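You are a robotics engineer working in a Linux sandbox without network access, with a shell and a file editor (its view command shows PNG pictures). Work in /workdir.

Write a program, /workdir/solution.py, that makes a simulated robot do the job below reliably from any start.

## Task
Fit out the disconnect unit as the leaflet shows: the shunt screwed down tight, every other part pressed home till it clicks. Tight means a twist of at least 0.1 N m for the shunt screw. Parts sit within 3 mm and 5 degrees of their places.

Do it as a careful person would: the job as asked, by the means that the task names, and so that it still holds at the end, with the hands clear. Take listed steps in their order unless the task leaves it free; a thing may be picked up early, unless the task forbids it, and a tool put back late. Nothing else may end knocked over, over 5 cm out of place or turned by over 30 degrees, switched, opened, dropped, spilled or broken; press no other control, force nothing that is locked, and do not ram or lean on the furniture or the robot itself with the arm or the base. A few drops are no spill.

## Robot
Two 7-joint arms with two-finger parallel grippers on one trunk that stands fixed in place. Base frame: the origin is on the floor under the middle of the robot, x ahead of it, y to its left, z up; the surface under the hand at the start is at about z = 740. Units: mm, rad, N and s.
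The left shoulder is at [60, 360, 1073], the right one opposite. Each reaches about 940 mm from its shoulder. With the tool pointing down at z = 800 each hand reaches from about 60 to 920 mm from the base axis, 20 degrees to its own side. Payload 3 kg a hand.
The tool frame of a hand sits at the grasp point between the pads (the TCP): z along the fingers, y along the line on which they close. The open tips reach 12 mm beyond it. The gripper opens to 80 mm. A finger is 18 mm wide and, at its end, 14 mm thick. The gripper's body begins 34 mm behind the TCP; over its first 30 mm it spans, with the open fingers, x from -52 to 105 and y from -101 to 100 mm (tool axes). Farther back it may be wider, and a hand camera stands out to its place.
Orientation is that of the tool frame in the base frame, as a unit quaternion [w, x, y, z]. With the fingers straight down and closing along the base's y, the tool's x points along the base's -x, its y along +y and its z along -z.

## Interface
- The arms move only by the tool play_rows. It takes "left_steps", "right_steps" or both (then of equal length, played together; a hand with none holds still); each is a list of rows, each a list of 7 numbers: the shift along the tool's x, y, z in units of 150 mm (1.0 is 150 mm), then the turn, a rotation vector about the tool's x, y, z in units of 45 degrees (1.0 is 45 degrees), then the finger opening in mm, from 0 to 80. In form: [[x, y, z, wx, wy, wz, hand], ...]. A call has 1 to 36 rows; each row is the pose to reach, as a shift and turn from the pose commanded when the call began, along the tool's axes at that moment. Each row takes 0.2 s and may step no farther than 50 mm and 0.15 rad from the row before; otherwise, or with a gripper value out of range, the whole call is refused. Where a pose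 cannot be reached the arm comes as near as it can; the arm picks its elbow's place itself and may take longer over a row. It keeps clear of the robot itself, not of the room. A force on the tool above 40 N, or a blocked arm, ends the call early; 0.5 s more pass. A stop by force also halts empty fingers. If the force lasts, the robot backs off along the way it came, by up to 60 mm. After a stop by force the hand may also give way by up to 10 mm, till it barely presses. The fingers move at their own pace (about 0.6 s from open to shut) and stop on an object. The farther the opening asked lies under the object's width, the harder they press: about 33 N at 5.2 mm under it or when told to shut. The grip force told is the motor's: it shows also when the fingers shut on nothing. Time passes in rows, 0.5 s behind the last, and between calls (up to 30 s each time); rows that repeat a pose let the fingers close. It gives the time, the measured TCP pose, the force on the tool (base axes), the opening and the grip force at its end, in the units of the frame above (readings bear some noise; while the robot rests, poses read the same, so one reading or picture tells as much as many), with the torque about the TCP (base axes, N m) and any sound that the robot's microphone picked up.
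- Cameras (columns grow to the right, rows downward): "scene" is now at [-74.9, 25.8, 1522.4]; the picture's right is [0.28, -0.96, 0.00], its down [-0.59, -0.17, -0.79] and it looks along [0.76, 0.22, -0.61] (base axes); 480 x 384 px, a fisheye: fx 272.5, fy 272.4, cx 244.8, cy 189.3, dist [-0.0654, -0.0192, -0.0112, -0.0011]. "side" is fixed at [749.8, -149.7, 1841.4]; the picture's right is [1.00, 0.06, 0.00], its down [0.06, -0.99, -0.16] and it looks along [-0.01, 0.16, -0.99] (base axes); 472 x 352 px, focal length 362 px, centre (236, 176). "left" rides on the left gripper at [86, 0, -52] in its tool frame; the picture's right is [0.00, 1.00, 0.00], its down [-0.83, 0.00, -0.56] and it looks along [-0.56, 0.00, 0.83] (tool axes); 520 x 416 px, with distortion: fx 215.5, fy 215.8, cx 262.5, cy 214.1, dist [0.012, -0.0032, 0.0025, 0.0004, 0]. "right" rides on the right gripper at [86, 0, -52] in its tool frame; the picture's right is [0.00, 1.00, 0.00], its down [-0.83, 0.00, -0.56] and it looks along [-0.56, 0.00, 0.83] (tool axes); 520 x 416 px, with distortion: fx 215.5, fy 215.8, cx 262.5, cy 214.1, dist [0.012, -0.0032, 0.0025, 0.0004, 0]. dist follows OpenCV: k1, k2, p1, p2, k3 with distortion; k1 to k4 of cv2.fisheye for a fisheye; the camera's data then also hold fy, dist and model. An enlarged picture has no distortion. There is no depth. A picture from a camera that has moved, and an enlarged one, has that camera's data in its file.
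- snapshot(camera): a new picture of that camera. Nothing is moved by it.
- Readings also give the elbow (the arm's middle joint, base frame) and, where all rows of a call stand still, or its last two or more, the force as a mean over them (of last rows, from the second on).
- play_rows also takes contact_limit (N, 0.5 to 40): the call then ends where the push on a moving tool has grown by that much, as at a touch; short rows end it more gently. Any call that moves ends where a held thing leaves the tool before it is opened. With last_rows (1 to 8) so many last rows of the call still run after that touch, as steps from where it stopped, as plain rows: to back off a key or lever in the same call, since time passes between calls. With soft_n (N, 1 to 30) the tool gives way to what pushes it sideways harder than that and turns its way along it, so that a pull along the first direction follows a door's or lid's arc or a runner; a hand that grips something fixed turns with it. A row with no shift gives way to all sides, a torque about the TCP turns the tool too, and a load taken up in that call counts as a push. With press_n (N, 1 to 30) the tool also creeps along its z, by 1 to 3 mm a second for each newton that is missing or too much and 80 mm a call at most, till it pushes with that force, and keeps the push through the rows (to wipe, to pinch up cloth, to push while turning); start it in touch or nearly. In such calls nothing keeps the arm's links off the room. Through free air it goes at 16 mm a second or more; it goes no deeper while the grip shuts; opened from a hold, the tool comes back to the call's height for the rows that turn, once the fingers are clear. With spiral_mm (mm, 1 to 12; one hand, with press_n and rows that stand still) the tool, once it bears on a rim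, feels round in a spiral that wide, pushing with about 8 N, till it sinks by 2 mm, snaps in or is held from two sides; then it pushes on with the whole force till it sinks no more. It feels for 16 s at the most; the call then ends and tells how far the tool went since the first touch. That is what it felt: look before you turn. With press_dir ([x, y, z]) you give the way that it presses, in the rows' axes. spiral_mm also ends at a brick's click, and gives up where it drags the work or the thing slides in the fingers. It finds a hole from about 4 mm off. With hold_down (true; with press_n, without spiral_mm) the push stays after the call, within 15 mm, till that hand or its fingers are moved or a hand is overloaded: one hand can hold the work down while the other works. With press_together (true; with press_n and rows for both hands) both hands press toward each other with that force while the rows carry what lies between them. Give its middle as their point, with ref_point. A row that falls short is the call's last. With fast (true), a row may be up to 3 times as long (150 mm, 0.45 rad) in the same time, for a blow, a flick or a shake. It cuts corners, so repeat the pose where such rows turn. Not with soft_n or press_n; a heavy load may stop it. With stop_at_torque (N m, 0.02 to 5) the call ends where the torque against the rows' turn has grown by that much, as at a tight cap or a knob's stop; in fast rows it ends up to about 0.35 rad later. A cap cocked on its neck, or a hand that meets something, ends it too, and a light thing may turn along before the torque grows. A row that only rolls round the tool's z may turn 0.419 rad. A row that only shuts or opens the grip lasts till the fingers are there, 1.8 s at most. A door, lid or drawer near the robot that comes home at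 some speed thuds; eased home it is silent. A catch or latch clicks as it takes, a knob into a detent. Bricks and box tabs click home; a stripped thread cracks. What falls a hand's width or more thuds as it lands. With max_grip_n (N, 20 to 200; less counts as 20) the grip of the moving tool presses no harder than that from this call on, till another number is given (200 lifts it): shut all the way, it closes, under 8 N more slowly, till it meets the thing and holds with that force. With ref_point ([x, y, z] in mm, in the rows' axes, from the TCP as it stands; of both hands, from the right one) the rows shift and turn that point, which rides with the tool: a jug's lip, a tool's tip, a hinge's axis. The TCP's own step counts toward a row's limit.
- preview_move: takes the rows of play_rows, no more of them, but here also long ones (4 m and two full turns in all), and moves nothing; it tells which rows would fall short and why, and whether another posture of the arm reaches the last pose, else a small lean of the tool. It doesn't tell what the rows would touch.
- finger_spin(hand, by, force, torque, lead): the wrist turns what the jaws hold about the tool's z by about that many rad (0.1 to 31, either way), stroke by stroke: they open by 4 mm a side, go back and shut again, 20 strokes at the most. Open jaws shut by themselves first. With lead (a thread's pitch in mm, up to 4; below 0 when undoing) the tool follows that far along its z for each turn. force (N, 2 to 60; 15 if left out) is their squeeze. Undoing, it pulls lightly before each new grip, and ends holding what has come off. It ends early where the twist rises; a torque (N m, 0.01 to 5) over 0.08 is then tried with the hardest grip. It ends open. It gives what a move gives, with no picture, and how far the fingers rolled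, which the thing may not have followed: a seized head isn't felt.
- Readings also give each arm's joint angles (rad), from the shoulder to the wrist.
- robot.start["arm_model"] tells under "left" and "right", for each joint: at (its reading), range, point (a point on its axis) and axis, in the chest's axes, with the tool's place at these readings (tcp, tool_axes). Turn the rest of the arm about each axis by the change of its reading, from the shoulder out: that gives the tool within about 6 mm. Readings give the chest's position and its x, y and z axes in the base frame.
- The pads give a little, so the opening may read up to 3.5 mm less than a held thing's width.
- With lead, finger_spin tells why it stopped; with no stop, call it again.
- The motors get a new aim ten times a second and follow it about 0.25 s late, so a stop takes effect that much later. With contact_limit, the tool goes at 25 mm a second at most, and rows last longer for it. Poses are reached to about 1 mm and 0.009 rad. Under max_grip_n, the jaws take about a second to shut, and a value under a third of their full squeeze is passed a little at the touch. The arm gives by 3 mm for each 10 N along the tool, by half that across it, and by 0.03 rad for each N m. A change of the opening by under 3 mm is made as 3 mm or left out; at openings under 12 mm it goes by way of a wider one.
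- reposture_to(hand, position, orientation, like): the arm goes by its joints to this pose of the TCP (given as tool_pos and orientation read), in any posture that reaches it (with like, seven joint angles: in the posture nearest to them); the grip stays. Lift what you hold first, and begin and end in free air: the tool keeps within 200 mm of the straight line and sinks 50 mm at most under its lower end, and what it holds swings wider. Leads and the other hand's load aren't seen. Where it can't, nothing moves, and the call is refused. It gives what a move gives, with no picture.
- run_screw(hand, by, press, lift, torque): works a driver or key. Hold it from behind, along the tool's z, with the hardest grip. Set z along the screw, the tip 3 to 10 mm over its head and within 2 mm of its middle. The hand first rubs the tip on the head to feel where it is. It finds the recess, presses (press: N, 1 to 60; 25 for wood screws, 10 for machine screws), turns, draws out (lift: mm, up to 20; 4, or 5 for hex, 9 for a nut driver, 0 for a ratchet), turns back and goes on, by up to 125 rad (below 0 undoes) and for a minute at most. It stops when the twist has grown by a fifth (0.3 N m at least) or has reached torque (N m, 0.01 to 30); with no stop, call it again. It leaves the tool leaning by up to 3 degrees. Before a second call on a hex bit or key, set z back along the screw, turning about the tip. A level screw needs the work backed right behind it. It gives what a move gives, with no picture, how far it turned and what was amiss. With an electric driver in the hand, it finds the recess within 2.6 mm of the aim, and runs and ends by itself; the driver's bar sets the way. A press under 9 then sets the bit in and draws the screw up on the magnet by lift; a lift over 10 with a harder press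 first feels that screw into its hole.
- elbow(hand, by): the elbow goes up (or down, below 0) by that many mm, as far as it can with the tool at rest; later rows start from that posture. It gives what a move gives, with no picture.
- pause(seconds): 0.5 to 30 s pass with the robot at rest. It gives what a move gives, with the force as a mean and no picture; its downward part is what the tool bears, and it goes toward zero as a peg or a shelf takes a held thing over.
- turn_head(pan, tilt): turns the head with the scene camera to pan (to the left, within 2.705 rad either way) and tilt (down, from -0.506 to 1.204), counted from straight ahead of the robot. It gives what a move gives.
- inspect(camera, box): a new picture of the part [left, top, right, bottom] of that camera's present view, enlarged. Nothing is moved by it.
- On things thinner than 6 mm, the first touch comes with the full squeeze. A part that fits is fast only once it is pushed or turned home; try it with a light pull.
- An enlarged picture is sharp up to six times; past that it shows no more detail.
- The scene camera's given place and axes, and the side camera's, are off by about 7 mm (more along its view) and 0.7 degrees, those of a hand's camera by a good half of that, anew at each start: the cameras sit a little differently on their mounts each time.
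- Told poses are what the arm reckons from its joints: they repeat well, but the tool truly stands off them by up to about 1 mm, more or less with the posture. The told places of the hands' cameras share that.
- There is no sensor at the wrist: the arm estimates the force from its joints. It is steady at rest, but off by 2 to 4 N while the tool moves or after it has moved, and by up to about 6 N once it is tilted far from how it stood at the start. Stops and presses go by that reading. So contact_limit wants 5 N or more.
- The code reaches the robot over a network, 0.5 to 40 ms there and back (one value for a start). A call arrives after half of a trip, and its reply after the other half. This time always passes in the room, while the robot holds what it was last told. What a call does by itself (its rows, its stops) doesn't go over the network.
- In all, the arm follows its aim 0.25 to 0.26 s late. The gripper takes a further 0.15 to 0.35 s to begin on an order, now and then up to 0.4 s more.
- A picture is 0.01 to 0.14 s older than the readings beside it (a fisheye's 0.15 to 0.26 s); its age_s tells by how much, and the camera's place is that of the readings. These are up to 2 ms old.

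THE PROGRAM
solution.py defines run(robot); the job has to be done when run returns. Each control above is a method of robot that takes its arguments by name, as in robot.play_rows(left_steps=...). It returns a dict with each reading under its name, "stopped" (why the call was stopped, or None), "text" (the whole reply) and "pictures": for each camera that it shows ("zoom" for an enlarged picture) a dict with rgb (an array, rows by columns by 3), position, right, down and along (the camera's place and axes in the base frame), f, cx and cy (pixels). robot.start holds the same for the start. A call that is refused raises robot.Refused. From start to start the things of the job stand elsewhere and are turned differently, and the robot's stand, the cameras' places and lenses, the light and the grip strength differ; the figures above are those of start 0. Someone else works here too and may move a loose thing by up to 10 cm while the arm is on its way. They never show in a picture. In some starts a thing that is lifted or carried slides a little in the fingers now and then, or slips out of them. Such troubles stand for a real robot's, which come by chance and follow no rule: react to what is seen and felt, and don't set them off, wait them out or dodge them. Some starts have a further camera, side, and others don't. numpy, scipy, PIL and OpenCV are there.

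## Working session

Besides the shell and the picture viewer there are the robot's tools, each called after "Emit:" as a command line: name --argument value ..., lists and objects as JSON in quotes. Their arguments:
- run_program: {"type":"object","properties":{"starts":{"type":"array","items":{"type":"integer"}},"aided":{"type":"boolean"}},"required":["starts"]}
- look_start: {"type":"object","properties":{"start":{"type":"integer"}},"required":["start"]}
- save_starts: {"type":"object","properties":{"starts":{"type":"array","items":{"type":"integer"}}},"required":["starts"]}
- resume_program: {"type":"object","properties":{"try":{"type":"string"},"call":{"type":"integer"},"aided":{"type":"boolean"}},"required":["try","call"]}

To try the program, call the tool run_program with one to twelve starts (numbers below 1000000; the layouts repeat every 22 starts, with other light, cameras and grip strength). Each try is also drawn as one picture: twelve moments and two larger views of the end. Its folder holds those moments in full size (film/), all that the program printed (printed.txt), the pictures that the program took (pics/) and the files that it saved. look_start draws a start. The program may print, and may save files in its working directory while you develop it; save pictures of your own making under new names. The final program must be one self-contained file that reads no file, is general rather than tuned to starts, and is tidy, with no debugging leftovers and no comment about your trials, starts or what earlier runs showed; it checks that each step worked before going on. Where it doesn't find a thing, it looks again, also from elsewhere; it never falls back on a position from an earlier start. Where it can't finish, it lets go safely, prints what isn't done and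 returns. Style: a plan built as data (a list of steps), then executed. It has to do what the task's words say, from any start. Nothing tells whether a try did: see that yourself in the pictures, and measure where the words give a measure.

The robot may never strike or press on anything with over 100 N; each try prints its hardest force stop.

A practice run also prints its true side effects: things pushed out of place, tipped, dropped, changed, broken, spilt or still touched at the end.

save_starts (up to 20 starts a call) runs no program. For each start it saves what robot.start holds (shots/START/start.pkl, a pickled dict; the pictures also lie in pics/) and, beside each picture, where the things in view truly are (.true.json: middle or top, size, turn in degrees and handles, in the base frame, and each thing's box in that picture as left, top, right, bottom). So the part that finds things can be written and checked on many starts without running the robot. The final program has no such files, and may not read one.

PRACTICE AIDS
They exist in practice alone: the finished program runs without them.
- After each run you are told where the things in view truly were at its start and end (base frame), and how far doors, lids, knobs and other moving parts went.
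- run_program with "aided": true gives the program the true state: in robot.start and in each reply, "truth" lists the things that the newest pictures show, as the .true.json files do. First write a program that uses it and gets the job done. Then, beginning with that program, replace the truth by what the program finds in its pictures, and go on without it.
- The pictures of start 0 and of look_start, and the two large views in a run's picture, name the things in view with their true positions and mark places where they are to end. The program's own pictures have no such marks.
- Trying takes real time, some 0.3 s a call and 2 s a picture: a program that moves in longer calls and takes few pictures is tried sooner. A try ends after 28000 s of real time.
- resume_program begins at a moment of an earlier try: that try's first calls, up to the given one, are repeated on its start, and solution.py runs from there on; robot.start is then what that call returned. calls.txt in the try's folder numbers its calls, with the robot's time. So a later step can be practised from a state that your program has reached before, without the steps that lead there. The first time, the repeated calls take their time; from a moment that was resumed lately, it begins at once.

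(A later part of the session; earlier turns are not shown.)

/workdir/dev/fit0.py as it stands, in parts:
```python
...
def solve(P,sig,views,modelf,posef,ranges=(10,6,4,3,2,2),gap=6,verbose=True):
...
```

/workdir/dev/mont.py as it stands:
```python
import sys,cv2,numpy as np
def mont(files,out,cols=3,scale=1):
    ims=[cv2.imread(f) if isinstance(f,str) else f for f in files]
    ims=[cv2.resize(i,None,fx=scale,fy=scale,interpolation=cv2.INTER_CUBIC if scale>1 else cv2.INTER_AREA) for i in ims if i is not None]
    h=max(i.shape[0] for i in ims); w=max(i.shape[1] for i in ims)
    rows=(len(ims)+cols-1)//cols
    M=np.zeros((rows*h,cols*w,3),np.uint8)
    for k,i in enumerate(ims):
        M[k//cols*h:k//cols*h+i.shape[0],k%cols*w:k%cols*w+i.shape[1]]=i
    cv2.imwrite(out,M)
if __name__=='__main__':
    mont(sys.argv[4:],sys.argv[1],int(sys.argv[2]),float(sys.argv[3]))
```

Emit:
run_program --starts '[1]' --aided true

```text
start 1: the program ran to its end; ended at 27 s after 24 calls; force stops 0; side effects: none; picture: runs/007_start1/film.png
truly, at the start (base frame, mm): copper shunt middle [848.0, -209.0, 750.0], turned -114.0 degrees; shunt screw middle [673.0, -239.0, 762.0], turned -70.0 degrees; shunt screw middle [684.0, -267.0, 762.0], turned -70.0 degrees; cartridge fuse middle [653.0, -181.0, 771.0], turned -70.0 degrees; precharge resistor middle [655.0, 104.0, 761.0], turned -90.0 degrees; precharge relay middle [654.0, 290.0, 765.0], turned -90.0 degrees; heater relay middle [655.0, 240.0, 765.0], turned -90.0 degrees; large blade fuse middle [655.0, 192.0, 763.0], turned -90.0 degrees; large blade fuse middle [655.0, 158.0, 763.0], turned -90.0 degrees; clear cover middle [858.0, 218.0, 776.0], turned -93.0 degrees; service plug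 middle [699.0, -311.0, 771.0], turned -70.0 degrees; relay holder middle [655.0, 192.0, 749.0], turned -90.0 degrees; fuse holder middle [673.0, -239.0, 755.0], turned -70.0 degrees; electric cross screwdriver middle [943.0, -366.0, 899.0], turned -54.0 degrees; way bar (green end pushed in: it drives in; red: o middle [939.0, -368.0, 848.0], slid to 5.0 (shut -5.0, open 5.0)
truly, at the end (base frame, mm): copper shunt middle [848.0, -209.0, 750.0], turned -114.0 degrees; shunt screw middle [673.0, -239.0, 762.0], turned -70.0 degrees; shunt screw middle [684.0, -267.0, 762.0], turned -70.0 degrees; cartridge fuse middle [653.0, -181.0, 771.0], turned -70.0 degrees; precharge resistor middle [655.0, 104.0, 761.0], turned -90.0 degrees; precharge relay middle [654.0, 290.0, 765.0], turned -90.0 degrees; heater relay middle [655.0, 240.0, 765.0], turned -90.0 degrees; large blade fuse middle [655.0, 192.0, 763.0], turned -90.0 degrees; large blade fuse middle [655.0, 158.0, 763.0], turned -90.0 degrees; clear cover middle [858.0, 218.0, 776.0], turned -93.0 degrees; service plug middle [699.0, -311.0, 771.0], turned -70.0 degrees; relay holder middle [655.0, 192.0, 749.0], turned -90.0 degrees; fuse holder middle [673.0, -239.0, 755.0], turned -70.0 degrees
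truly, parts that move: way bar (green end pushed in: it drives in; red: o slides from -5 (shut) to 5 (open) mm: 5 at the start, 5 to 5 on the way, 5 at the end
20. ] err [0.1 0.2 0.4] [ 0.    0.   -0.08] F [0.1 0.8 1.7] o 50.0 None []
right t 25.3 aim [ 560.3 -119.7 1020. ] err [0.2 0.7 0.2] [ 0.    0.16 -0.08] F [-0.3  0.9  1.8] o 50.0 None []
right t 26.0 aim [ 560. -120. 1020.] err [-0.1 -0.2  0. ] [ 0.    0.16 -0.08] F [-1.3  1.4  2.2] o 50.0 None []
right t 26.7 aim [ 561. -119. 1020.] err [-0.2 -0.1  0.2] [ 0.    0.16 -0.08] F [-2.1  0.4  0.8] o 50.0 None []
right t 27.4 aim [ 560. -120. 1020.] err [ 0.1 -0.1  0.2] [ 0.    0.16 -0.08] F [-1.5  1.   0.9] o 50.0 None []
{'stopped': None, 'text': 'every row is in reach', 'every row is in reach': '', 'truth': [{'name': 'copper shunt', 'centre': [848.0, -209.0, 750.0], 'size': [72.0, 18.0, 19.0], 'yaw': -114.0, 'tilt': 0, 'foot_top_z': [740.0, 759.0]}, {'name': 'shunt screw', 'centre': [673.0, -239.0, 762.0], 'size': [11.0, 11.0, 16.0], 'yaw': -70.0, 'tilt': 0, 'foot_top_z': [754.0, 770.0]}, {'name': 'shunt screw', 'centre': [684.0, -267.0, 762.0], 'size': [11.0, 11.0, 16.0], 'yaw': -70.0, 'tilt': 0, 'foot_top_z': [754.0, 770.0]}, {'name': 'cartridge fuse', 'centre': [653.0, -181.0, 771.0], 'size': [51.0, 14.0, 14.0], 'yaw': -70.0, 'tilt': 5, 'foot_top_z': [763.0, 779.0]}, {'name': 'precharge resistor', 'centre': [655.0, 104.0, 761.0], 'size': [50.0, 14.0, 23.0], 'yaw': -90.0, 'tilt': 0, 'foot_top_z': [750.0, 773.0]}, {'name': 'precharge relay', 'centre': [654.0, 290.0, 765.0], 'size': [28.0, 28.0, 36.0], 'yaw': -90.0, 'tilt': 0, 'foot_top_z': [747.0, 783.0]}, {'name': 'heater relay', 'centre': [655.0, 240.0, 765.0], 'size': [28.0, 28.0, 36.0], 'yaw': -90.0, 'tilt': 0, 'foot_top_z': [747.0, 783.0]}, {'name': 'large blade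 fuse', 'centre': [655.0, 192.0, 763.0], 'size': [9.0, 29.0, 29.0], 'yaw': -90.0, 'tilt': 0, 'foot_top_z': [748.0, 777.0]}, {'name': 'large blade fuse', 'centre': [655.0, 158.0, 763.0], 'size': [9.0, 29.0, 29.0], 'yaw': -90.0, 'tilt': 0, 'foot_top_z': [748.0, 777.0]}, {'name': 'clear cover', 'centre': [858.0, 218.0, 776.0], 'size': [230.0, 120.0, 72.0], 'yaw': -93.0, 'tilt': 0, 'foot_top_z': [740.0, 812.0]}, {'name': 'service plug', 'centre': [699.0, -311.0, 771.0], 'size': [34.0, 56.0, 54.0], 'yaw': -70.0, 'tilt': 0, 'foot_top_z': [744.0, 797.0]}, {'name': 'relay holder', 'centre': [655.0, 192.0, 749.0], 'size': [250.0, 56.0, 18.0], 'yaw': -90.0, 'tilt': 0, 'foot_top_z': [740.0, 758.0]}, {'name': 'fuse holder', 'centre': [673.0, -239.0, 755.0], 'size': [200.0, 56.0, 30.0], 'yaw': -70.0, 'tilt': 0, 'foot_top_z': [740.0, 770.0]}], 'pictures': {}}
```

```bash
cd /workdir; R=runs/007_start1; cut -c1-170 $R/printed.txt | grep -v -E "^(chest|head|right_el)" | head -50; cp view/m1.png view/cov.png; python3 dev/mont.py view/m2.png 3 1.1 $R/a0.png $R/a1.png $R/a2.png $R/a3.png $R/pics/*_zoom.png; ls $R/pics; python3 dev/mont.py view/m2.png 3 1.1 $R/a0.png $R/a1.png $R/a2.png $R/a3.png $(ls $R/pics/*_zoom.png | sed -n 3,4p)
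```

```text
right t 5.2 aim [ 560. -120. 1020.] err [-0.6 -0.1 -0.1] [-0.17 -0.03 -0.19] F [-0.7  0.8  2.4] o 50.0 None []
left t 8.1 aim [ 560.  200. 1000.] err [ 0.1 -0.4 -0.3] [ 0.16  0.   -0.  ] F [-0.5  0.9 -0.4] o 80.0 None []
left t 9.8 aim [560. 200. 953.] err [-0.5 -0.3  0. ] [-0.05  0.06 -0.29] F [-2.   0.4  1. ] o 80.0 None []
left t 11.5 aim [560. 200. 953.] err [-0.3  0.3  0.3] [-0. -0. -0.] F [-4.6 -1.5  0.1] o 80.0 None []
[[-0.  1.  0.]
 [ 0.  0. -1.]
 [-1.  0. -0.]] [-0.202, 0.421, 0.103, 2.225, 1.459, 1.585, -2.641] [0.215, -0.051, 0.183, 2.416, -1.456, 0.276, -1.395]
a0 [0, 0, 520, 416] (417, 520, 3) 216.7 262.9 216.3 None 1.1s
left t 13.1 aim [560.   0. 953.] err [-0.7 -0.3  0.1] [-0. -0. -0.] F [-3.7 -0.2 -0.4] o 80.0 None []
a1 [0, 0, 520, 416] (417, 520, 3) 216.7 262.9 216.3 None 0.6s
left t 15.2 aim [ 560. -120.  953.] err [0. 0. 0.] [-0.    0.11  0.11] F [-3.2  0.1 -0.3] o 80.0 None []
t angles: [0.215, -0.051, 0.185, 2.416, -1.452, 0.278, -1.395]
left joints allow a turn about the tool's z of: [1.047, -4.712]
right t 16.9 aim [ 560. -120. 1020.] err [0.4 0.2 1. ] [ 0.    0.11 -0.11] F [-2.3 -0.8  1.1] o 50.0 None []
t angles: [0.311, 0.075, 0.138, 2.11, -0.012, 0.956, -2.684]
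right joints allow a turn about the tool's z of: [4.712, -0.873]
left t 18.7 aim [560. 100. 953.] err [-0.4  0.   0.5] [0.11 0.11 0.23] F [-2.4 -1.3 -0.2] o 80.0 None []
a2 [0, 0, 520, 416] (417, 520, 3) 216.7 262.9 216.3 None 0.5s
right t 21.6 aim [ 560. -120. 1020.] err [0.2 0.1 0.2] [ 0.    0.16 -0.32] F [-1.4  0.   1.9] o 50.0 None []
a3 [0, 0, 520, 416] (417, 520, 3) 216.7 262.9 216.3 None 0.5s
right t 22.4 aim [ 560.3 -119.7 1020. ] err [-0.1 -0.3  0.2] [ 0.    0.16 -0.08] F [-1.4 -0.1  2. ] o 50.0 None []
right t 23.1 aim [ 560.6 -119.4 1020. ] err [-0.4 -0.6  0.2] [ 0.    0.16 -0.08] F [-1.4 -0.1  2. ] o 50.0 None []
right t 23.8 aim [ 560.9 -119.1 1020. ] err [0.4 0.1 0. ] [-0.08  0.08 -0.08] F [-0.1  0.4  1. ] o 50.0 None []
right t 24.6 aim [ 560.6 -119.4 1020. ] err [0.1 0.2 0.4] [ 0.    0.   -0.08] F [0.1 0.8 1.7] o 50.0 None []
right t 25.3 aim [ 560.3 -119.7 1020. ] err [0.2 0.7 0.2] [ 0.    0.16 -0.08] F [-0.3  0.9  1.8] o 50.0 None []
right t 26.0 aim [ 560. -120. 1020.] err [-0.1 -0.2  0. ] [ 0.    0.16 -0.08] F [-1.3  1.4  2.2] o 50.0 None []
right t 26.7 aim [ 561. -119. 1020.] err [-0.2 -0.1  0.2] [ 0.    0.16 -0.08] F [-2.1  0.4  0.8] o 50.0 None []
right t 27.4 aim [ 560. -120. 1020.] err [ 0.1 -0.1  0.2] [ 0.    0.16 -0.08] F [-1.5  1.   0.9] o 50.0 None []
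{'stopped': None, 'text': 'every row is in reach', 'every row is in reach': '', 'truth': [{'name': 'copper shunt', 'centre': [848.0, -209.0, 750.0], 'size': [72.0, 18.0, 
000_left.json
000_left.png
000_right.json
000_right.png
000_scene.json
000_scene.png
000_side.json
000_side.png
007_zoom.json
007_zoom.png
009_zoom.json
009_zoom.png
011_zoom.json
011_zoom.png
014_zoom.json
014_zoom.png
016_zoom.json
016_zoom.png
018_zoom.json
018_zoom.png
```

View /workdir/view/m2.png

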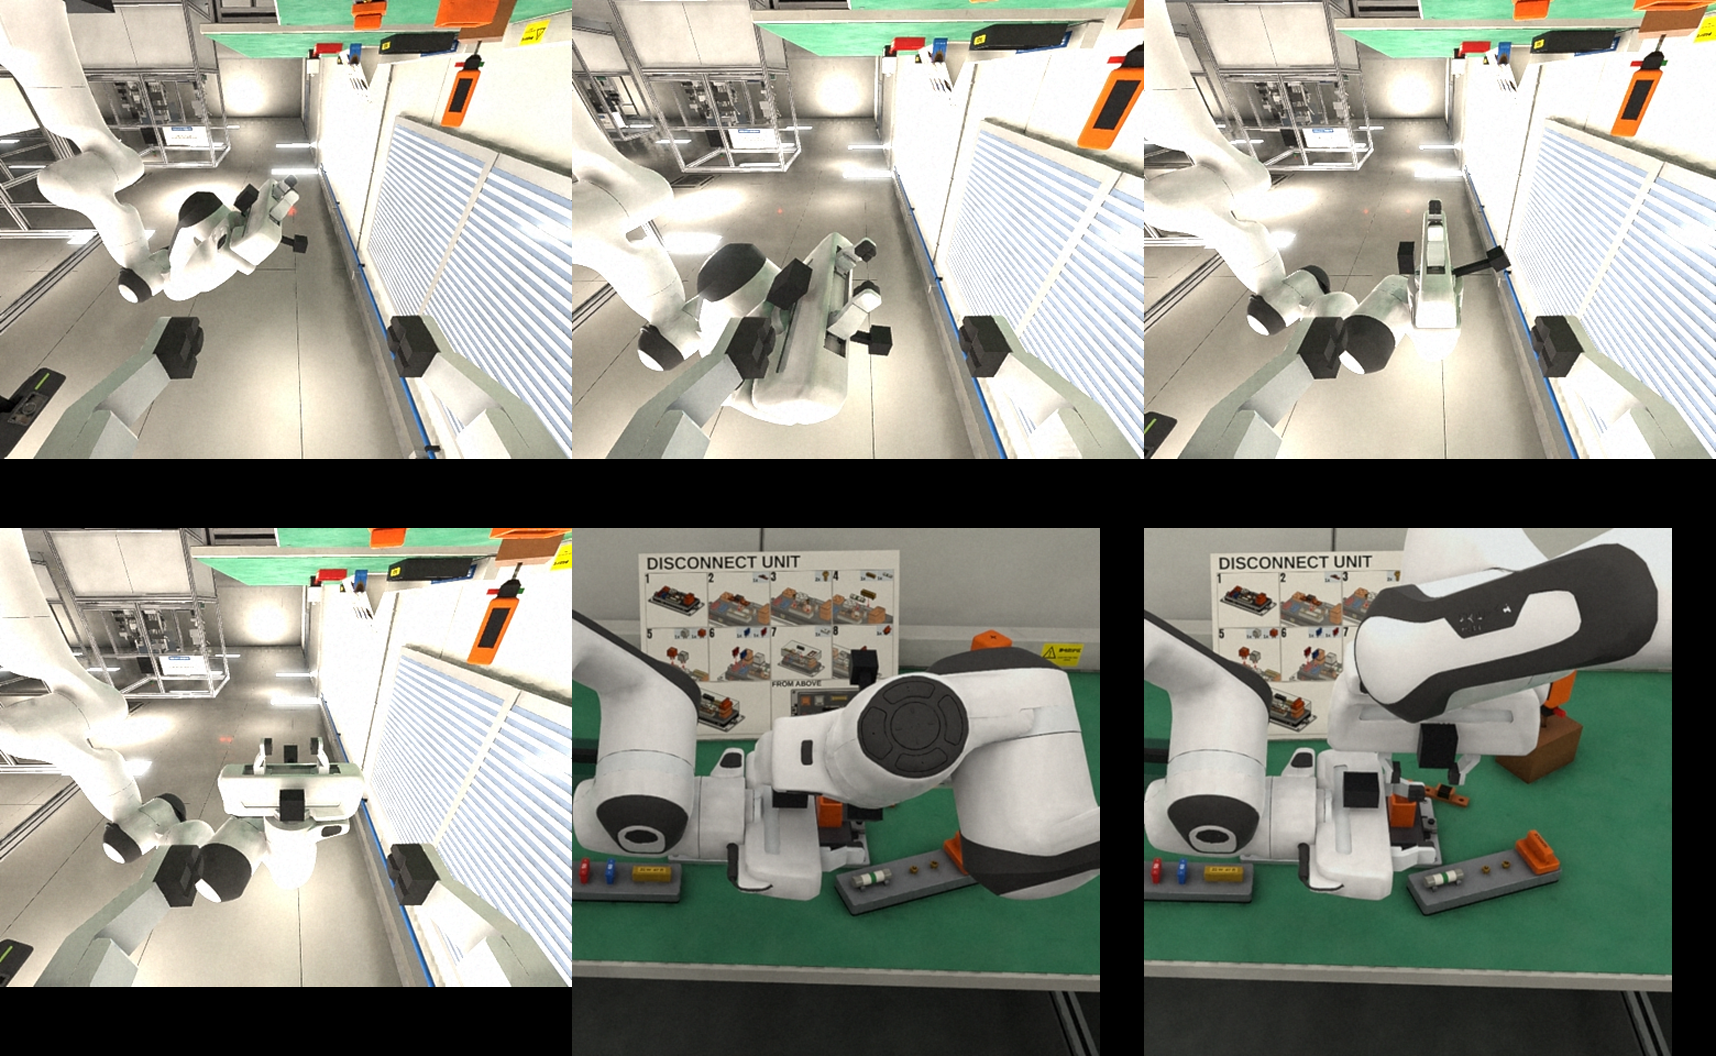

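View /workdir/view/cov.png

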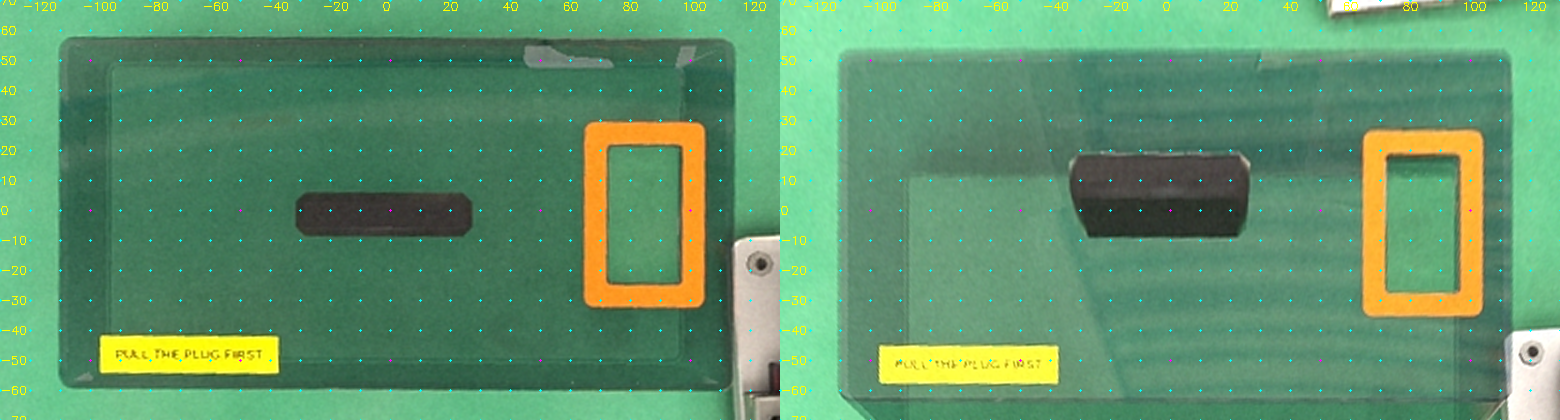

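```bash
cd /workdir
mkdir -p src; cat > build.sh <<'E'
#!/bin/bash
cd /workdir; cat src/[0-9]*.py > solution.py
for f in "$@"; do cat dev/$f.py >> solution.py; done
python3 -m py_compile solution.py && wc -l solution.py
E
chmod +x build.sh
cat > src/0_head.py <<'E'
"""Fits out the disconnect unit as its leaflet shows.

Things are found by fitting their outlines to the hand cameras' pictures. The job is the list PLAN at the end.
Units: mm, degrees, N. A pose is a 4 x 4 matrix.
"""
import itertools
from collections import namedtuple
from dataclasses import dataclass

import cv2
import numpy as np
from numpy.linalg import inv, norm
from scipy.spatial.transform import Rotation


class Trouble(Exception):
    """A step cannot be finished."""


# ---------------------------------------------------------------- poses

def shift(x=0.0, y=0.0, z=0.0):
    pose = np.eye(4)
    pose[:3, 3] = x, y, z
    return pose


def turn(x=0.0, y=0.0, z=0.0):
    """The turn by this rotation vector."""
    pose = np.eye(4)
    pose[:3, :3] = cv2.Rodrigues(np.radians([x, y, z], dtype=float))[0]
    return pose


def offset(six):
    return shift(*six[:3]) @ turn(*six[3:6])


def difference(a, b):
    """The shift and turn that lead from pose a to pose b, in the axes of a."""
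    step = inv(a) @ b
    return np.r_[step[:3, 3], Rotation.from_matrix(step[:3, :3]).as_rotvec(degrees=True)]


def carry(pose, points):
    return np.asarray(points, float) @ pose[:3, :3].T + pose[:3, 3]


def raised(pose, by):
    return shift(z=by) @ pose


def distance(a, b):
    return norm(a[:3, 3] - b[:3, 3])


def heading(pose):
    """How far the pose's y axis is turned about the vertical."""
    return np.degrees(np.arctan2(-pose[0, 1], pose[1, 1]))


def wrap(angle, middle=0.0):
    return (angle - middle + 180) % 360 - 180 + middle


def pointing(yaw, tilt):
    """Fingers down, turned by yaw, then tilted about their closing line so that the camera rises."""
    return turn(z=yaw) @ turn(y=180 + tilt)


E
cat > src/1_things.py <<'E'
# ---------------------------------------------------------------- what the things look like

# How a colour differs from its surroundings, in red, green and blue.
TINTS = {"dark": (-1, -1, -1), "white": (1, 1, 1), "orange": (1, -0.2, -0.8), "red": (1, -1, 0), "blue": (-1, 0, 1),
         "yellow": (0.5, 0.5, -1), "copper": (1, -0.8, -0.2), "window": (-1, 0.2, 0.8)}
# The least and greatest hue (degrees) and saturation that a colour may show.
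HUES = {"orange": (8, 44, 0.5, 1), "red": (-25, 12, 0.45, 1), "blue": (195, 245, 0.4, 1),
        "yellow": (28, 68, 0.35, 1), "copper": (2, 42, 0.3, 1), "white": (-60, 300, 0, 0.25)}

# A convex piece of a thing. One with no colour only hides other pieces and is in the hand's way.
Solid = namedtuple("Solid", "colour corners")


def ring(width, depth, radius):
    if not radius:
        return np.array([[width, depth], [-width, depth], [-width, -depth], [width, -depth]]) / 2
    angles = (np.arange(4)[:, None] + np.linspace(0, 1, 5)).ravel() * np.pi / 2
    signs = np.repeat([[1, 1], [-1, 1], [-1, -1], [1, -1]], 5, axis=0)
    return signs * (np.array([width, depth]) / 2 - 0.999 * radius) + 0.999 * radius * np.c_[np.cos(angles), np.sin(angles)]


def block(colour, x, y, width, depth, low, high, radius=0.0, bevel=0.0):
    layers = [(low, 0.0), (high - bevel, 0.0)] + [(high, bevel)] * (bevel > 0)
    rings = [(ring(width - 2 * less, depth - 2 * less, radius - less) + (x, y), z) for z, less in dict.fromkeys(layers)]
    return Solid(colour, np.vstack([np.c_[points, np.full(len(points), z)] for points, z in rings]))


def mark(colour, x, y, width, depth, z, radius=0.0):
    return block(colour, x, y, width, depth, z, z, radius)


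def roll(colour, start, end, diameter):
    """A cylinder along x."""
    return Solid(colour, block(colour, 0, 0, diameter, diameter, start, end, diameter / 2).corners[:, [2, 0, 1]])


def relay_socket(colour, x, y):
    slots = [(0, 8, 6.7, 1.7), (0, -8, 1.7, 6.7), (8, 0, 1.7, 6.7), (-8, 0, 1.7, 6.7)]
    return [block(colour, x, y, 31.2, 31.2, 36, 48, 2.5)] + [mark("dark", x + a, y + b, w, d, 48) for a, b, w, d in slots]


def blade_socket(colour, x, y):
    return [block(colour, x, y, 13.3, 34.2, 36, 47, 2)] + [mark("dark", x, y + b, 1.7, 8.5, 47) for b in (-7.3, 7.3)]


def relay(colour):
    return [block(colour, 0, 0, 27.6, 27.6, 2.8, 24.6, 1.8, 0.8), mark("dark", 0, -10.5, 15.8, 2.9, 24.6),
            block(None, 0, 0, 28, 28, 0, 2.8)]


def blade_fuse(colour):
    return [block(colour, 0, 0, 9.2, 29.4, 16.2, 18.6, 0.7), block(colour, 0, 0, 8.4, 27, 0, 16.2, 1)]


@dataclass
class Kind:
    """A kind of thing. Its frame has z up, with the origin under its middle, on the face that it rests on."""
    solids: list
    colour: str             # a colour that it shows ...
    spot: tuple             # ... at this point
    rest: float = 0.0       # height of the origin over the bench, where it is laid out
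    symmetry: int = 180     # the least turn about z after which it looks the same
    foot: float = 0.0       # how far its pins reach under the origin
    grips: tuple = ()       # (yaw of the hand, width between the jaws, best height of the pads)
    side: str = "right"     # the hand that takes it


KINDS = {
    "unit": Kind(
        relay_socket("orange", -86, 30) + relay_socket("white", -40, 30)
        + blade_socket("red", -90, -28) + blade_socket("blue", -60, -28)
        + [mark("white", 27, 37, 56, 17, 45.4, 2), block(None, 27, 37, 56, 17, 36, 45.3)]
        + [mark("dark", 27 + a, 37, 3.2, 3.2, 45.4, 1.6) for a in (-17, 17)]
        + [block("white", 7, -37, 80.2, 26.2, 36, 51.3, 2), block("orange", 86, 0, 32.1, 54.1, 36, 75.3, 3),
           block("white", 12, 0, 62, 21.8, 36, 40.6, 1), block(None, 0, 0, 224, 114, 5, 36),
           block(None, 0, 0, 276, 140, 0, 5), block(None, 0, 0, 268, 24, 5, 32)]
        + [block(None, 12 + a, 0, 16, 22, 40.6, 57) for a in (-22.5, 22.5)],
        "blue", (-60, -28, 47), symmetry=360),
    "shunt": Kind(
        [block("copper", 0, 0, 71.9, 17.9, 0, 6.6, 0.5), block("dark", 0, 0, 18, 17.6, 6.6, 18.4)]
        + [block("copper", a, 0, 4, 17.9, 6.6, 18.6, 0.3) for a in (-11, 11)],
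        "copper", (18, 0, 6.6), grips=((90, 26, 17), (0, 18, 15))),
    "screw": Kind(
        [block("yellow", 0, 0, 10.8, 10.8, 0, 4, 5.4, 0.8)], "yellow", (0, 0, 4), rest=26, symmetry=1, foot=12),
    "cartridge fuse": Kind(
        [roll("white", -13.5, -4, 13.8), roll("white", 4, 13.5, 13.8)],
        "white", (9, 0, 7), rest=31, foot=7, grips=((0, 14, 3),)),
    "resistor": Kind(
        [block("yellow", 0, 0, 50, 14.4, 0.3, 14.3, 1, 0.7)],
        "yellow", (0, 0, 14), rest=18, foot=8, grips=((90, 50, 11), (0, 14, 11)), side="left"),
    "white relay": Kind(relay("white"), "white", (10, 0, 24.6), rest=18, symmetry=360, foot=11,
                        grips=((90, 28, 16), (0, 28, 16)), side="left"),
    "orange relay": Kind(relay("orange"), "orange", (10, 0, 24.6), rest=18, symmetry=360, foot=11,
                         grips=((90, 28, 16), (0, 28, 16)), side="left"),
    "blue fuse": Kind(blade_fuse("blue"), "blue", (0, 0, 18.6), rest=18, foot=10,
                      grips=((90, 9, 13), (0, 29, 13)), side="left"),
    "red fuse": Kind(blade_fuse("red"), "red", (0, 0, 18.6), rest=18, foot=10,
                     grips=((90, 9, 13), (0, 29, 13)), side="left"),
    "cover": Kind(
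        [block("dark", 0, 0, 56, 14, 50, 72, 3, 2), mark("orange", 86, 0, 40.6, 62.6, 50, 2),
         mark("window", 86, 0, 25.2, 47, 50, 1), mark("yellow", -66, -47, 60, 12, 50), block(None, 0, 0, 230, 120, 0, 49.8)],
        "yellow", (-66, -47, 50), symmetry=360, grips=((0, 14, 62), (90, 56, 62)), side="left"),
    "service plug": Kind(
        [block("orange", 0, 0, 34, 56, 0, 10.7, 4, 0.8), block("orange", 0, 0, 13, 46.2, 10.7, 30.2, 3, 2)],
        "orange", (0, 0, 30), rest=26.8, foot=23, grips=((90, 13, 23), (0, 46, 23))),
    "driver": Kind(
        [block("orange", 0, 0, 41.8, 41.8, 116, 219.5, 5.6, 3)],
        "orange", (0, 0, 219), rest=6, symmetry=90, grips=((90, 42, 203), (0, 42, 203))),
}


def hand_boxes(opening):
    """The fingers, the body, its knob, the wrist and the camera, each as two opposite corners in the tool frame."""
    finger = np.array([[[-9, 0, -8], [9, 14, 10]], [[-10, 6, -17], [10, 21, -8]], [[-11, 8, -34], [11, 27, -17]]], float)
    finger[:, :, 1] += opening / 2
    return np.vstack([finger, np.sort(finger * [1, -1, 1], axis=1),
                      [[[-26, -102, -48], [26, 102, -34]], [[-32, -102, -100], [32, 102, -48]],
                       [[-52, -15, -68], [-26, 15, -34]], [[-60, -60, -270], [60, 60, -100]],
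                       [[26, -16, -80], [105, 16, -34]]]])


# The pad, its backing and the slanting link of one finger, as the hand's camera sees them.
FINGER = [("dark", [[8.9, 0, 8.3], [8.9, 8.0, 8.3], [8.9, 8.0, -7], [-8.9, 8.0, -7], [-8.9, 0, -7], [-8.9, 0, 8.3]]),
          ("white", [[8.9, 8.0, 8.3], [8.9, 13, 8.3], [8.9, 13, -7], [8.9, 8.0, -7]]),
          ("white", [[9, 7.2, -7.2], [9, 14.6, -7.2], [10.5, 24.6, -24], [10.5, 16.8, -24]])]


def finger_solids(opening):
    return [Solid(colour, (np.array(corners) + [0, opening / 2, 0]) * [1, sign, 1])
            for sign in (1, -1) for colour, corners in FINGER]


def boxes_of(solids):
    return np.array([[solid.corners.min(0), solid.corners.max(0)] for solid in solids])


E
cat > src/2_vision.py <<'E'
# ---------------------------------------------------------------- seeing

# Points on a thing's outline: in its frame, in the picture, their outward normals there, and their tints.
Outline = namedtuple("Outline", "points pixels normals tints")
# Solids to be fitted to a picture, and the (pose, boxes) of other things that may hide them.
Sight = namedtuple("Sight", "picture solids screens")


class Picture:
    """An enlarged picture, with the tool's pose and the jaws' opening at the time."""

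    def __init__(self, data, arm):
        self.image = cv2.GaussianBlur(data["rgb"].astype(np.float32), (0, 0), 0.8)
        self.focal, self.centre = data["f"], np.array([data["cx"], data["cy"]])
        self.tool, self.opening, self.arm = camera_pose(data) @ inv(arm.told_mount), arm.opening, arm

    @property
    def camera(self):
        return self.tool @ self.arm.mount

    def pixels(self, points):
        """Where points of the camera's frame appear."""
        return self.focal * points[..., :2] / points[..., 2:] + self.centre

    def shows(self, pixels, margin=5):
        return ((pixels > margin) & (pixels < np.array(self.image.shape[1::-1]) - margin)).all(-1)

    def scale(self, point):
        """Pixels for each mm at a point of the base frame."""
        return self.focal / max(carry(inv(self.camera), point)[2], 30)

    def mask(self, colour):
        hue, saturation, value = cv2.split(cv2.cvtColor(self.image / 255, cv2.COLOR_RGB2HSV))
        hue = wrap(hue, 120)
        low, high, pale, deep = HUES[colour]
        bright = np.median(value) * (1.05 if colour == "white" else 0.35)
        return (hue >= low) & (hue <= high) & (saturation >= pale) & (saturation <= deep) & (value > min(bright, 0.85))


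def camera_pose(data):
    pose = shift(*data["position"])
    pose[:3, :3] = Rotation.from_matrix(np.c_[data["right"], data["down"], data["along"]]).as_matrix()
    return pose


def ray_entries(eye, points, boxes):
    """For each ray from the eye through a point, and each box: where it enters (1 is at the point), or infinity."""
    ways = points - eye
    ways = np.where(abs(ways) < 1e-9, 1e-9, ways)[:, None]
    a, b = (boxes[:, 0] - eye) / ways, (boxes[:, 1] - eye) / ways
    first, last = np.minimum(a, b).max(2), np.maximum(a, b).min(2)
    return np.where((first < last) & (last > 0), first, np.inf)


def outline(sight, view, spacing=5.0):
    """The visible outline of the solids; view is their pose in the camera's frame."""
    picture, pieces = sight.picture, []
    for index, solid in enumerate(sight.solids):
        ahead = carry(view, solid.corners)
        if solid.colour is None or ahead[:, 2].min() < 5:
            continue
        flat = picture.pixels(ahead)
        start = cv2.convexHull(flat.astype(np.float32), returnPoints=False)[:, 0]
        end = np.roll(start, -1)
        sides = flat[end] - flat[start]
        lengths = norm(sides, axis=1) + 1e-9
        count = int(np.clip(lengths.sum() / spacing, 10, 400))
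        along = (np.arange(count) + 0.5) / count * lengths.sum()
        k = np.searchsorted(np.cumsum(lengths), along)
        left = ((np.cumsum(lengths)[k] - along) / lengths[k])[:, None]
        pieces.append(np.c_[solid.corners[start[k]] * left + solid.corners[end[k]] * (1 - left),
                            sides[k, ::-1] * [1, -1] / lengths[k, None],
                            np.tile(TINTS[solid.colour] / norm(TINTS[solid.colour]), (count, 1)), np.full(count, index)])
    table = np.vstack(pieces + [np.zeros((0, 9))])
    table = table[picture.shows(picture.pixels(carry(view, table[:, :3])))]
    ahead, normals, owner = carry(view, table[:, :3]), table[:, 3:5], table[:, 8].astype(int)
    boxes = boxes_of(sight.solids)
    bulky = (boxes[:, 1] - boxes[:, 0]).min(1) > 0
    colours = np.array([str(solid.colour) for solid in sight.solids])
    others = bulky & (owner[:, None] != np.arange(len(boxes)))
    alike = others & bulky[owner, None] & (colours[owner, None] == colours)
    hidden, back = np.zeros(len(table), bool), inv(view)
    for aside in (-2.0, 2.5):
        beside = ahead + np.c_[normals * aside * ahead[:, 2:] / picture.focal, np.zeros(len(table))]
        entries = ray_entries(back[:3, 3], carry(back, beside), boxes)
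        hidden |= (others & (entries < 1 - 1.2 / ahead[:, 2:])).any(1) | (aside > 0) & (alike & np.isfinite(entries)).any(1)
        for pose, screen in sight.screens:
            into = inv(pose) @ picture.camera
            hidden |= (ray_entries(into[:3, 3], carry(into, beside), screen) < 1).any(1)
    return Outline(table[~hidden, :3], picture.pixels(ahead[~hidden]), normals[~hidden], table[~hidden, 5:8])


def find_edges(picture, line, reach):
    """The edge of the right tint within reach (pixels) of each point of an outline, and how distinct it is (0 to 1)."""
    steps = np.arange(-reach - 1, reach + 1.01, 0.5)
    profile = 0.0
    for aside in (-1.2, 0.0, 1.2):
        at = (line.pixels + aside * line.normals[:, ::-1] * [1, -1])[:, None] + steps[:, None] * line.normals[:, None]
        colours = cv2.remap(picture.image, at.astype(np.float32), None, cv2.INTER_LINEAR, borderMode=cv2.BORDER_REPLICATE)
        profile = profile + (colours * line.tints[:, None]).sum(2) / 3
    slope = profile[:, :-2] - profile[:, 2:]
    before, here, after = slope[:, :-2], slope[:, 1:-1], slope[:, 2:]
    merit = np.where((here >= before) & (here >= after), here * np.exp(-0.5 * (steps[2:-2] / reach) ** 2), -1.0)
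    best = np.arange(len(merit)), merit.argmax(1)
    bend = np.minimum(before[best] - 2 * here[best] + after[best], -1e-6)
    found = steps[2:-2][best[1]] + 0.25 * np.clip((before[best] - after[best]) / bend, -2, 2)
    return line.pixels + found[:, None] * line.normals, np.clip((here[best] - 2) / 5, 0, 1) * (merit[best] > 0)


def fit(sights, views, spread, reaches=(3, 2, 1.2, 0.7, 0.5), start=None):
    """Adjusts some numbers, expected within spread of zero, till the outlines lie on the pictures' edges.

    views(numbers) gives each sight's pose in its camera's frame. Edges are sought within each of the reaches (mm) in turn.
    Returns the numbers and the share of the outlines that was seen.
    """
    spread = np.maximum(spread, 1e-4)
    numbers, share = np.zeros(len(spread)) if start is None else np.array(start, float), 0.0
    for reach in reaches:
        seen = []
        for index, (sight, view) in enumerate(zip(sights, views(numbers))):
            line = outline(sight, view)
            if len(line.points):
                scale = sight.picture.focal / np.median(carry(view, line.points)[:, 2])
                seen.append((index, line, scale, *find_edges(sight.picture, line, max(2.0, reach * scale))))
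        if sum(len(line.points) for _, line, *_ in seen) < 10:
            return numbers, 0.0

        def misses(values):
            poses = views(values)
            return np.concatenate([((sights[k].picture.pixels(carry(poses[k], line.points)) - edges) * line.normals).sum(1)
                                   / scale for k, line, scale, edges, _ in seen])

        distinct = np.concatenate([weights for *_, weights in seen])
        grain = np.concatenate([np.full(len(weights), 1 / scale) for _, _, scale, _, weights in seen])
        miss = misses(numbers)
        slopes = np.array([misses(numbers + 0.01 * unit) - miss for unit in np.eye(len(numbers))]).T / 0.01
        change = np.zeros(len(numbers))
        for _ in range(6):
            weight = distinct / (1 + ((miss + slopes @ change) / np.maximum(0.3 * reach, 0.5 * grain)) ** 2) / (0.3 + grain) ** 2
            change = np.linalg.solve(slopes.T @ (slopes * weight[:, None]) + np.diag(spread ** -2.0),
                                     -slopes.T @ (weight * miss) - numbers / spread ** 2)
        numbers = numbers + change
        share = np.mean(distinct * (abs(miss + slopes @ change) < 0.3 + 0.7 * grain))
    return numbers, share


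def fit_pose(sights, guess, spread, reaches=(3, 2, 1.2, 0.7, 0.5)):
    """The pose near the guess that suits the pictures best; spread is in the axes of the guess."""
    backs = [inv(sight.picture.camera) @ guess for sight in sights]
    numbers, share = fit(sights, lambda six: [back @ offset(six) for back in backs], spread, reaches)
    return guess @ offset(numbers), share


class Contrast:
    """Tells how well an outline, moved about in a picture, meets edges there within about blur pixels."""

    def __init__(self, picture, blur):
        smooth = cv2.GaussianBlur(picture.image, (0, 0), blur)
        level = smooth.max(2, keepdims=True) + 30
        self.slopes = np.stack([np.gradient(smooth, axis=axis) * blur / level for axis in (1, 0)], 2)
        self.picture = picture

    def rate(self, line, moves):
        if len(line.points) < 8:
            return np.zeros(len(moves))
        every = slice(None, None, 1 + len(line.points) // 150)
        at = line.pixels[every] + moves[:, None]
        inside = self.picture.shows(at, 1)
        at = np.rint(at * inside[..., None]).astype(int)
        wanted = -line.normals[every, :, None] * line.tints[every, None, :]
        return (np.tanh(np.einsum("mpac,pac->mp", self.slopes[at[..., 1], at[..., 0]], wanted) / 0.06) * inside).mean(1)


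def search(sight, kind, attitudes, allowed, keep=6):
    """The likeliest poses of a thing in a picture, best first.

    attitudes: its possible poses when it is at x = y = 0, before a turn about the vertical. allowed tests places (n x 2).
    """
    picture, camera, found = sight.picture, sight.picture.camera, []
    back = inv(camera)
    rows, columns = np.nonzero(picture.mask(kind.colour))
    rays = np.c_[(np.c_[columns, rows] - picture.centre) / picture.focal, np.ones(len(rows))] @ camera[:3, :3].T
    rays, contrast = rays[rays[:, 2] < -0.3], None
    for attitude in attitudes:
        spot = carry(attitude, kind.spot)
        seeds = np.unique(np.rint((camera[:3, 3] + rays * (spot[2] - camera[2, 3]) / rays[:, 2:])[:, :2] / 2), axis=0) * 2
        seeds = seeds[allowed(seeds)]
        radius = max(norm(carry(attitude, solid.corners)[:, :2], axis=1).max() for solid in kind.solids if solid.colour)
        upright = attitude[2, 2] > 0.99
        yaws = np.arange(0, kind.symmetry if upright else 360, min(10, np.degrees(3.5 / radius)))
        tiles = np.unique(seeds // 50, axis=0, return_inverse=True)[1].ravel()
        for tile in range(tiles.max() + 1 if len(seeds) else 0):
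            places = np.c_[seeds[tiles == tile], np.full((tiles == tile).sum(), spot[2])]
            middle = places.mean(0)
            contrast = contrast or Contrast(picture, max(1.0, 1.3 * picture.scale(middle)))
            moves = picture.pixels(carry(back, places)) - picture.pixels(carry(back, middle))
            for yaw in yaws if len(places) > 3 else ():
                about_spot = turn(z=yaw) @ shift(*-spot) @ attitude
                rates = contrast.rate(outline(sight, back @ shift(*middle) @ about_spot, 3), moves)
                found.append((rates.max(), shift(*places[rates.argmax()]) @ about_spot))
    best = []
    for rate, pose in sorted(found, key=lambda entry: -entry[0]):
        if len(best) < keep and rate > 0.2 and all(distance(pose, other) > 8 or kind.symmetry > 1
                                                   and norm(difference(other, pose)[3:]) > 25 for other in best):
            best.append(pose)
    return best


E
cat > src/3_arm.py <<'E'
# ---------------------------------------------------------------- moving

PAD_DEPTH = 1.0         # from the tool point to the middle of the pads
LONGEST_STRETCH = 704   # from shoulder to wrist, a little short of a straight arm


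def surface_points(boxes, spacing):
    points = []
    for low, high in boxes:
        grid = np.stack(np.meshgrid(*[np.linspace(a, b, int((b - a) / spacing) + 2) for a, b in zip(low, high)]), -1)
        points.append(grid[((grid == low) | (grid == high)).any(-1)])
    return np.vstack(points)


def clearance(points, columns):
    """The least gap between the points and things standing on the bench, given as (pose, boxes)."""
    least = np.inf
    for pose, boxes in columns:
        if pose[2, 2] < 0.9:
            corners = carry(pose, surface_points(boxes, 1e3))
            pose, boxes = np.eye(4), np.array([[corners.min(0), corners.max(0)]])
        local = carry(inv(pose), points)
        near = ((local < boxes[:, 1].max(0) + 40) & (local > boxes[:, 0].min(0) - [40, 40, np.inf])).all(1)
        if near.any():
            local = local[near, None]
            outside = np.maximum(local - boxes[:, 1], boxes[:, 0] - [0, 0, np.inf] - local)
            least = min(least, (norm(np.maximum(outside, 0), axis=2) + np.minimum(outside.max(2), 0)).min())
    return min(least, 40.0)


class Arm:
    """One arm with its gripper and camera."""

    def __init__(self, robot, side):
        self.robot, self.side, self.sign = robot, side, 1 if side == "left" else -1
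        self.read(robot.start)
        self.aim, self.jaws = self.pose, self.opening
        self.lens = robot.start["pictures"][side]
        self.told_mount = self.mount = inv(self.pose) @ camera_pose(self.lens)
        self.shoulder = (np.array(robot.start["chest position"])
                         + np.array(robot.start["arm_model"][side]["point"][0]) @ np.array(robot.start["chest axes"]))
        self.held = None    # the name of what the jaws hold ...
        self.hold = None    # ... and its pose in the tool frame

    def read(self, reply):
        w, x, y, z = reply[self.side + "_orientation"]
        self.pose = shift(*reply[self.side + "_tool_pos"])
        self.pose[:3, :3] = Rotation.from_quat([x, y, z, w]).as_matrix()
        self.force, self.opening = np.array(reply[self.side + "_wrist_force"]), reply[self.side + "_opening"]
        self.reply = reply
        return reply

    def yaw(self, pose):
        """The heading of a pose, counted within the range that the wrist can turn through."""
        return wrap(heading(pose), -70 * self.sign)

    def slack(self, pose):
        """How far a pose lies inside what the arm can reach: mm of stretch or degrees of wrist turn, whichever is less."""
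        flange = carry(pose, [0, 0, -207]) - self.shoulder
        along = flange @ pose[:3, 2]
        stretch = np.hypot(along, np.sqrt(flange @ flange - along ** 2) - 88)
        twist = self.sign * (np.degrees(np.arctan2(flange[1], flange[0])) - self.yaw(pose))
        return min(LONGEST_STRETCH - stretch, 2 * (204 - twist), 2 * (twist + 110))

    def between(self, start, goal, step):
        """Evenly spaced poses up to the goal, at most step mm and 7.5 degrees apart."""
        yaws = self.yaw(start), self.yaw(goal)
        first = turn(z=-yaws[0]) @ shift(*-start[:3, 3]) @ start
        lean = difference(first, turn(z=-yaws[1]) @ shift(*-goal[:3, 3]) @ goal)[3:]
        count = int(max(distance(start, goal) / step, (abs(yaws[1] - yaws[0]) + norm(lean)) / 7.5)) + 1
        return [shift(*(start[:3, 3] + part * (goal - start)[:3, 3])) @ turn(z=yaws[0] + part * (yaws[1] - yaws[0]))
                @ first @ turn(*lean * part) for part in np.arange(1, count + 1) / count]

    def play(self, poses, **options):
        """Plays the poses as rows. Returns whether it got through them without a stop."""
        while poses:
            steps = [difference(self.aim, pose) for pose in poses[:36]]
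            steps = list(itertools.takewhile(lambda step: norm(step[3:]) < 160, steps))
            rows = [[*map(float, step / [150, 150, 150, 45, 45, 45]), float(self.jaws)] for step in steps]
            self.read(self.robot.play_rows(**{self.side + "_steps": rows}, **options))
            if self.reply["stopped"]:
                self.aim = self.pose
                return False
            self.aim, poses = poses[len(rows) - 1], poses[len(rows):]
        return True

    def move(self, *goals, step=30.0):
        """Moves through free air, in straight lines."""
        poses = [self.aim]
        for goal in goals:
            poses += self.between(poses[-1], goal, step)
        if not self.play(poses[1:]):
            raise Trouble(f"the {self.side} arm was stopped: {self.reply['stopped']}")
        for _ in range(2):
            miss = difference(self.pose, goals[-1])
            if norm(miss[:3]) < 1.6 and norm(miss[3:]) < 0.8:
                return
            self.aim = self.pose
            self.play(self.between(self.aim, goals[-1], step))
        if distance(self.pose, goals[-1]) > 3:
            self.aim = self.pose
            raise Trouble(f"the {self.side} arm fell short of its goal")

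    def set_jaws(self, opening):
        self.jaws = float(np.clip(opening, 0, 80))
        self.play([self.aim] * 2)

    def look(self, points=None, margin=8.0):
        """A picture enlarged on these points of the base frame, or the whole view."""
        size = np.array(self.lens["rgb"].shape[1::-1], float)
        low, high = np.zeros(2), size
        if points is not None:
            ahead = carry(inv(self.pose @ self.mount), np.reshape(points, (-1, 3)))
            depth = np.maximum(ahead[:, 2:], 20)
            pixels = self.lens["f"] * ahead[:, :2] / depth + (self.lens["cx"], self.lens["cy"])
            pad = self.lens["f"] * margin / depth + 3
            low, high = np.clip((pixels - pad).min(0), 0, size), np.clip((pixels + pad).max(0), 0, size)
            half = size * np.clip(((high - low) / size).max(), 1 / 6, 1) / 2
            middle = np.clip((low + high) / 2, half, size - half)
            low, high = middle - half, middle + half
        reply = self.robot.inspect(camera=self.side, box=[int(round(edge)) for edge in (*low, *high)])
        return Picture(reply["pictures"]["zoom"], self)

    def facing(self, point, away, yaw, tilt):
        """The tool's pose at which its camera looks at the point from so far away."""
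        attitude = pointing(yaw, tilt)
        return shift(*(np.array(point) - carry(attitude @ self.mount, [0, 0, away]))) @ attitude

    def body_points(self, opening=None):
        """Points on the fingers and on the rest of the hand, in the tool frame."""
        boxes = hand_boxes(self.jaws if opening is None else opening)
        return surface_points(boxes[:6], 4), surface_points(boxes[6:], 11)


E
```

```text
(no output)
```

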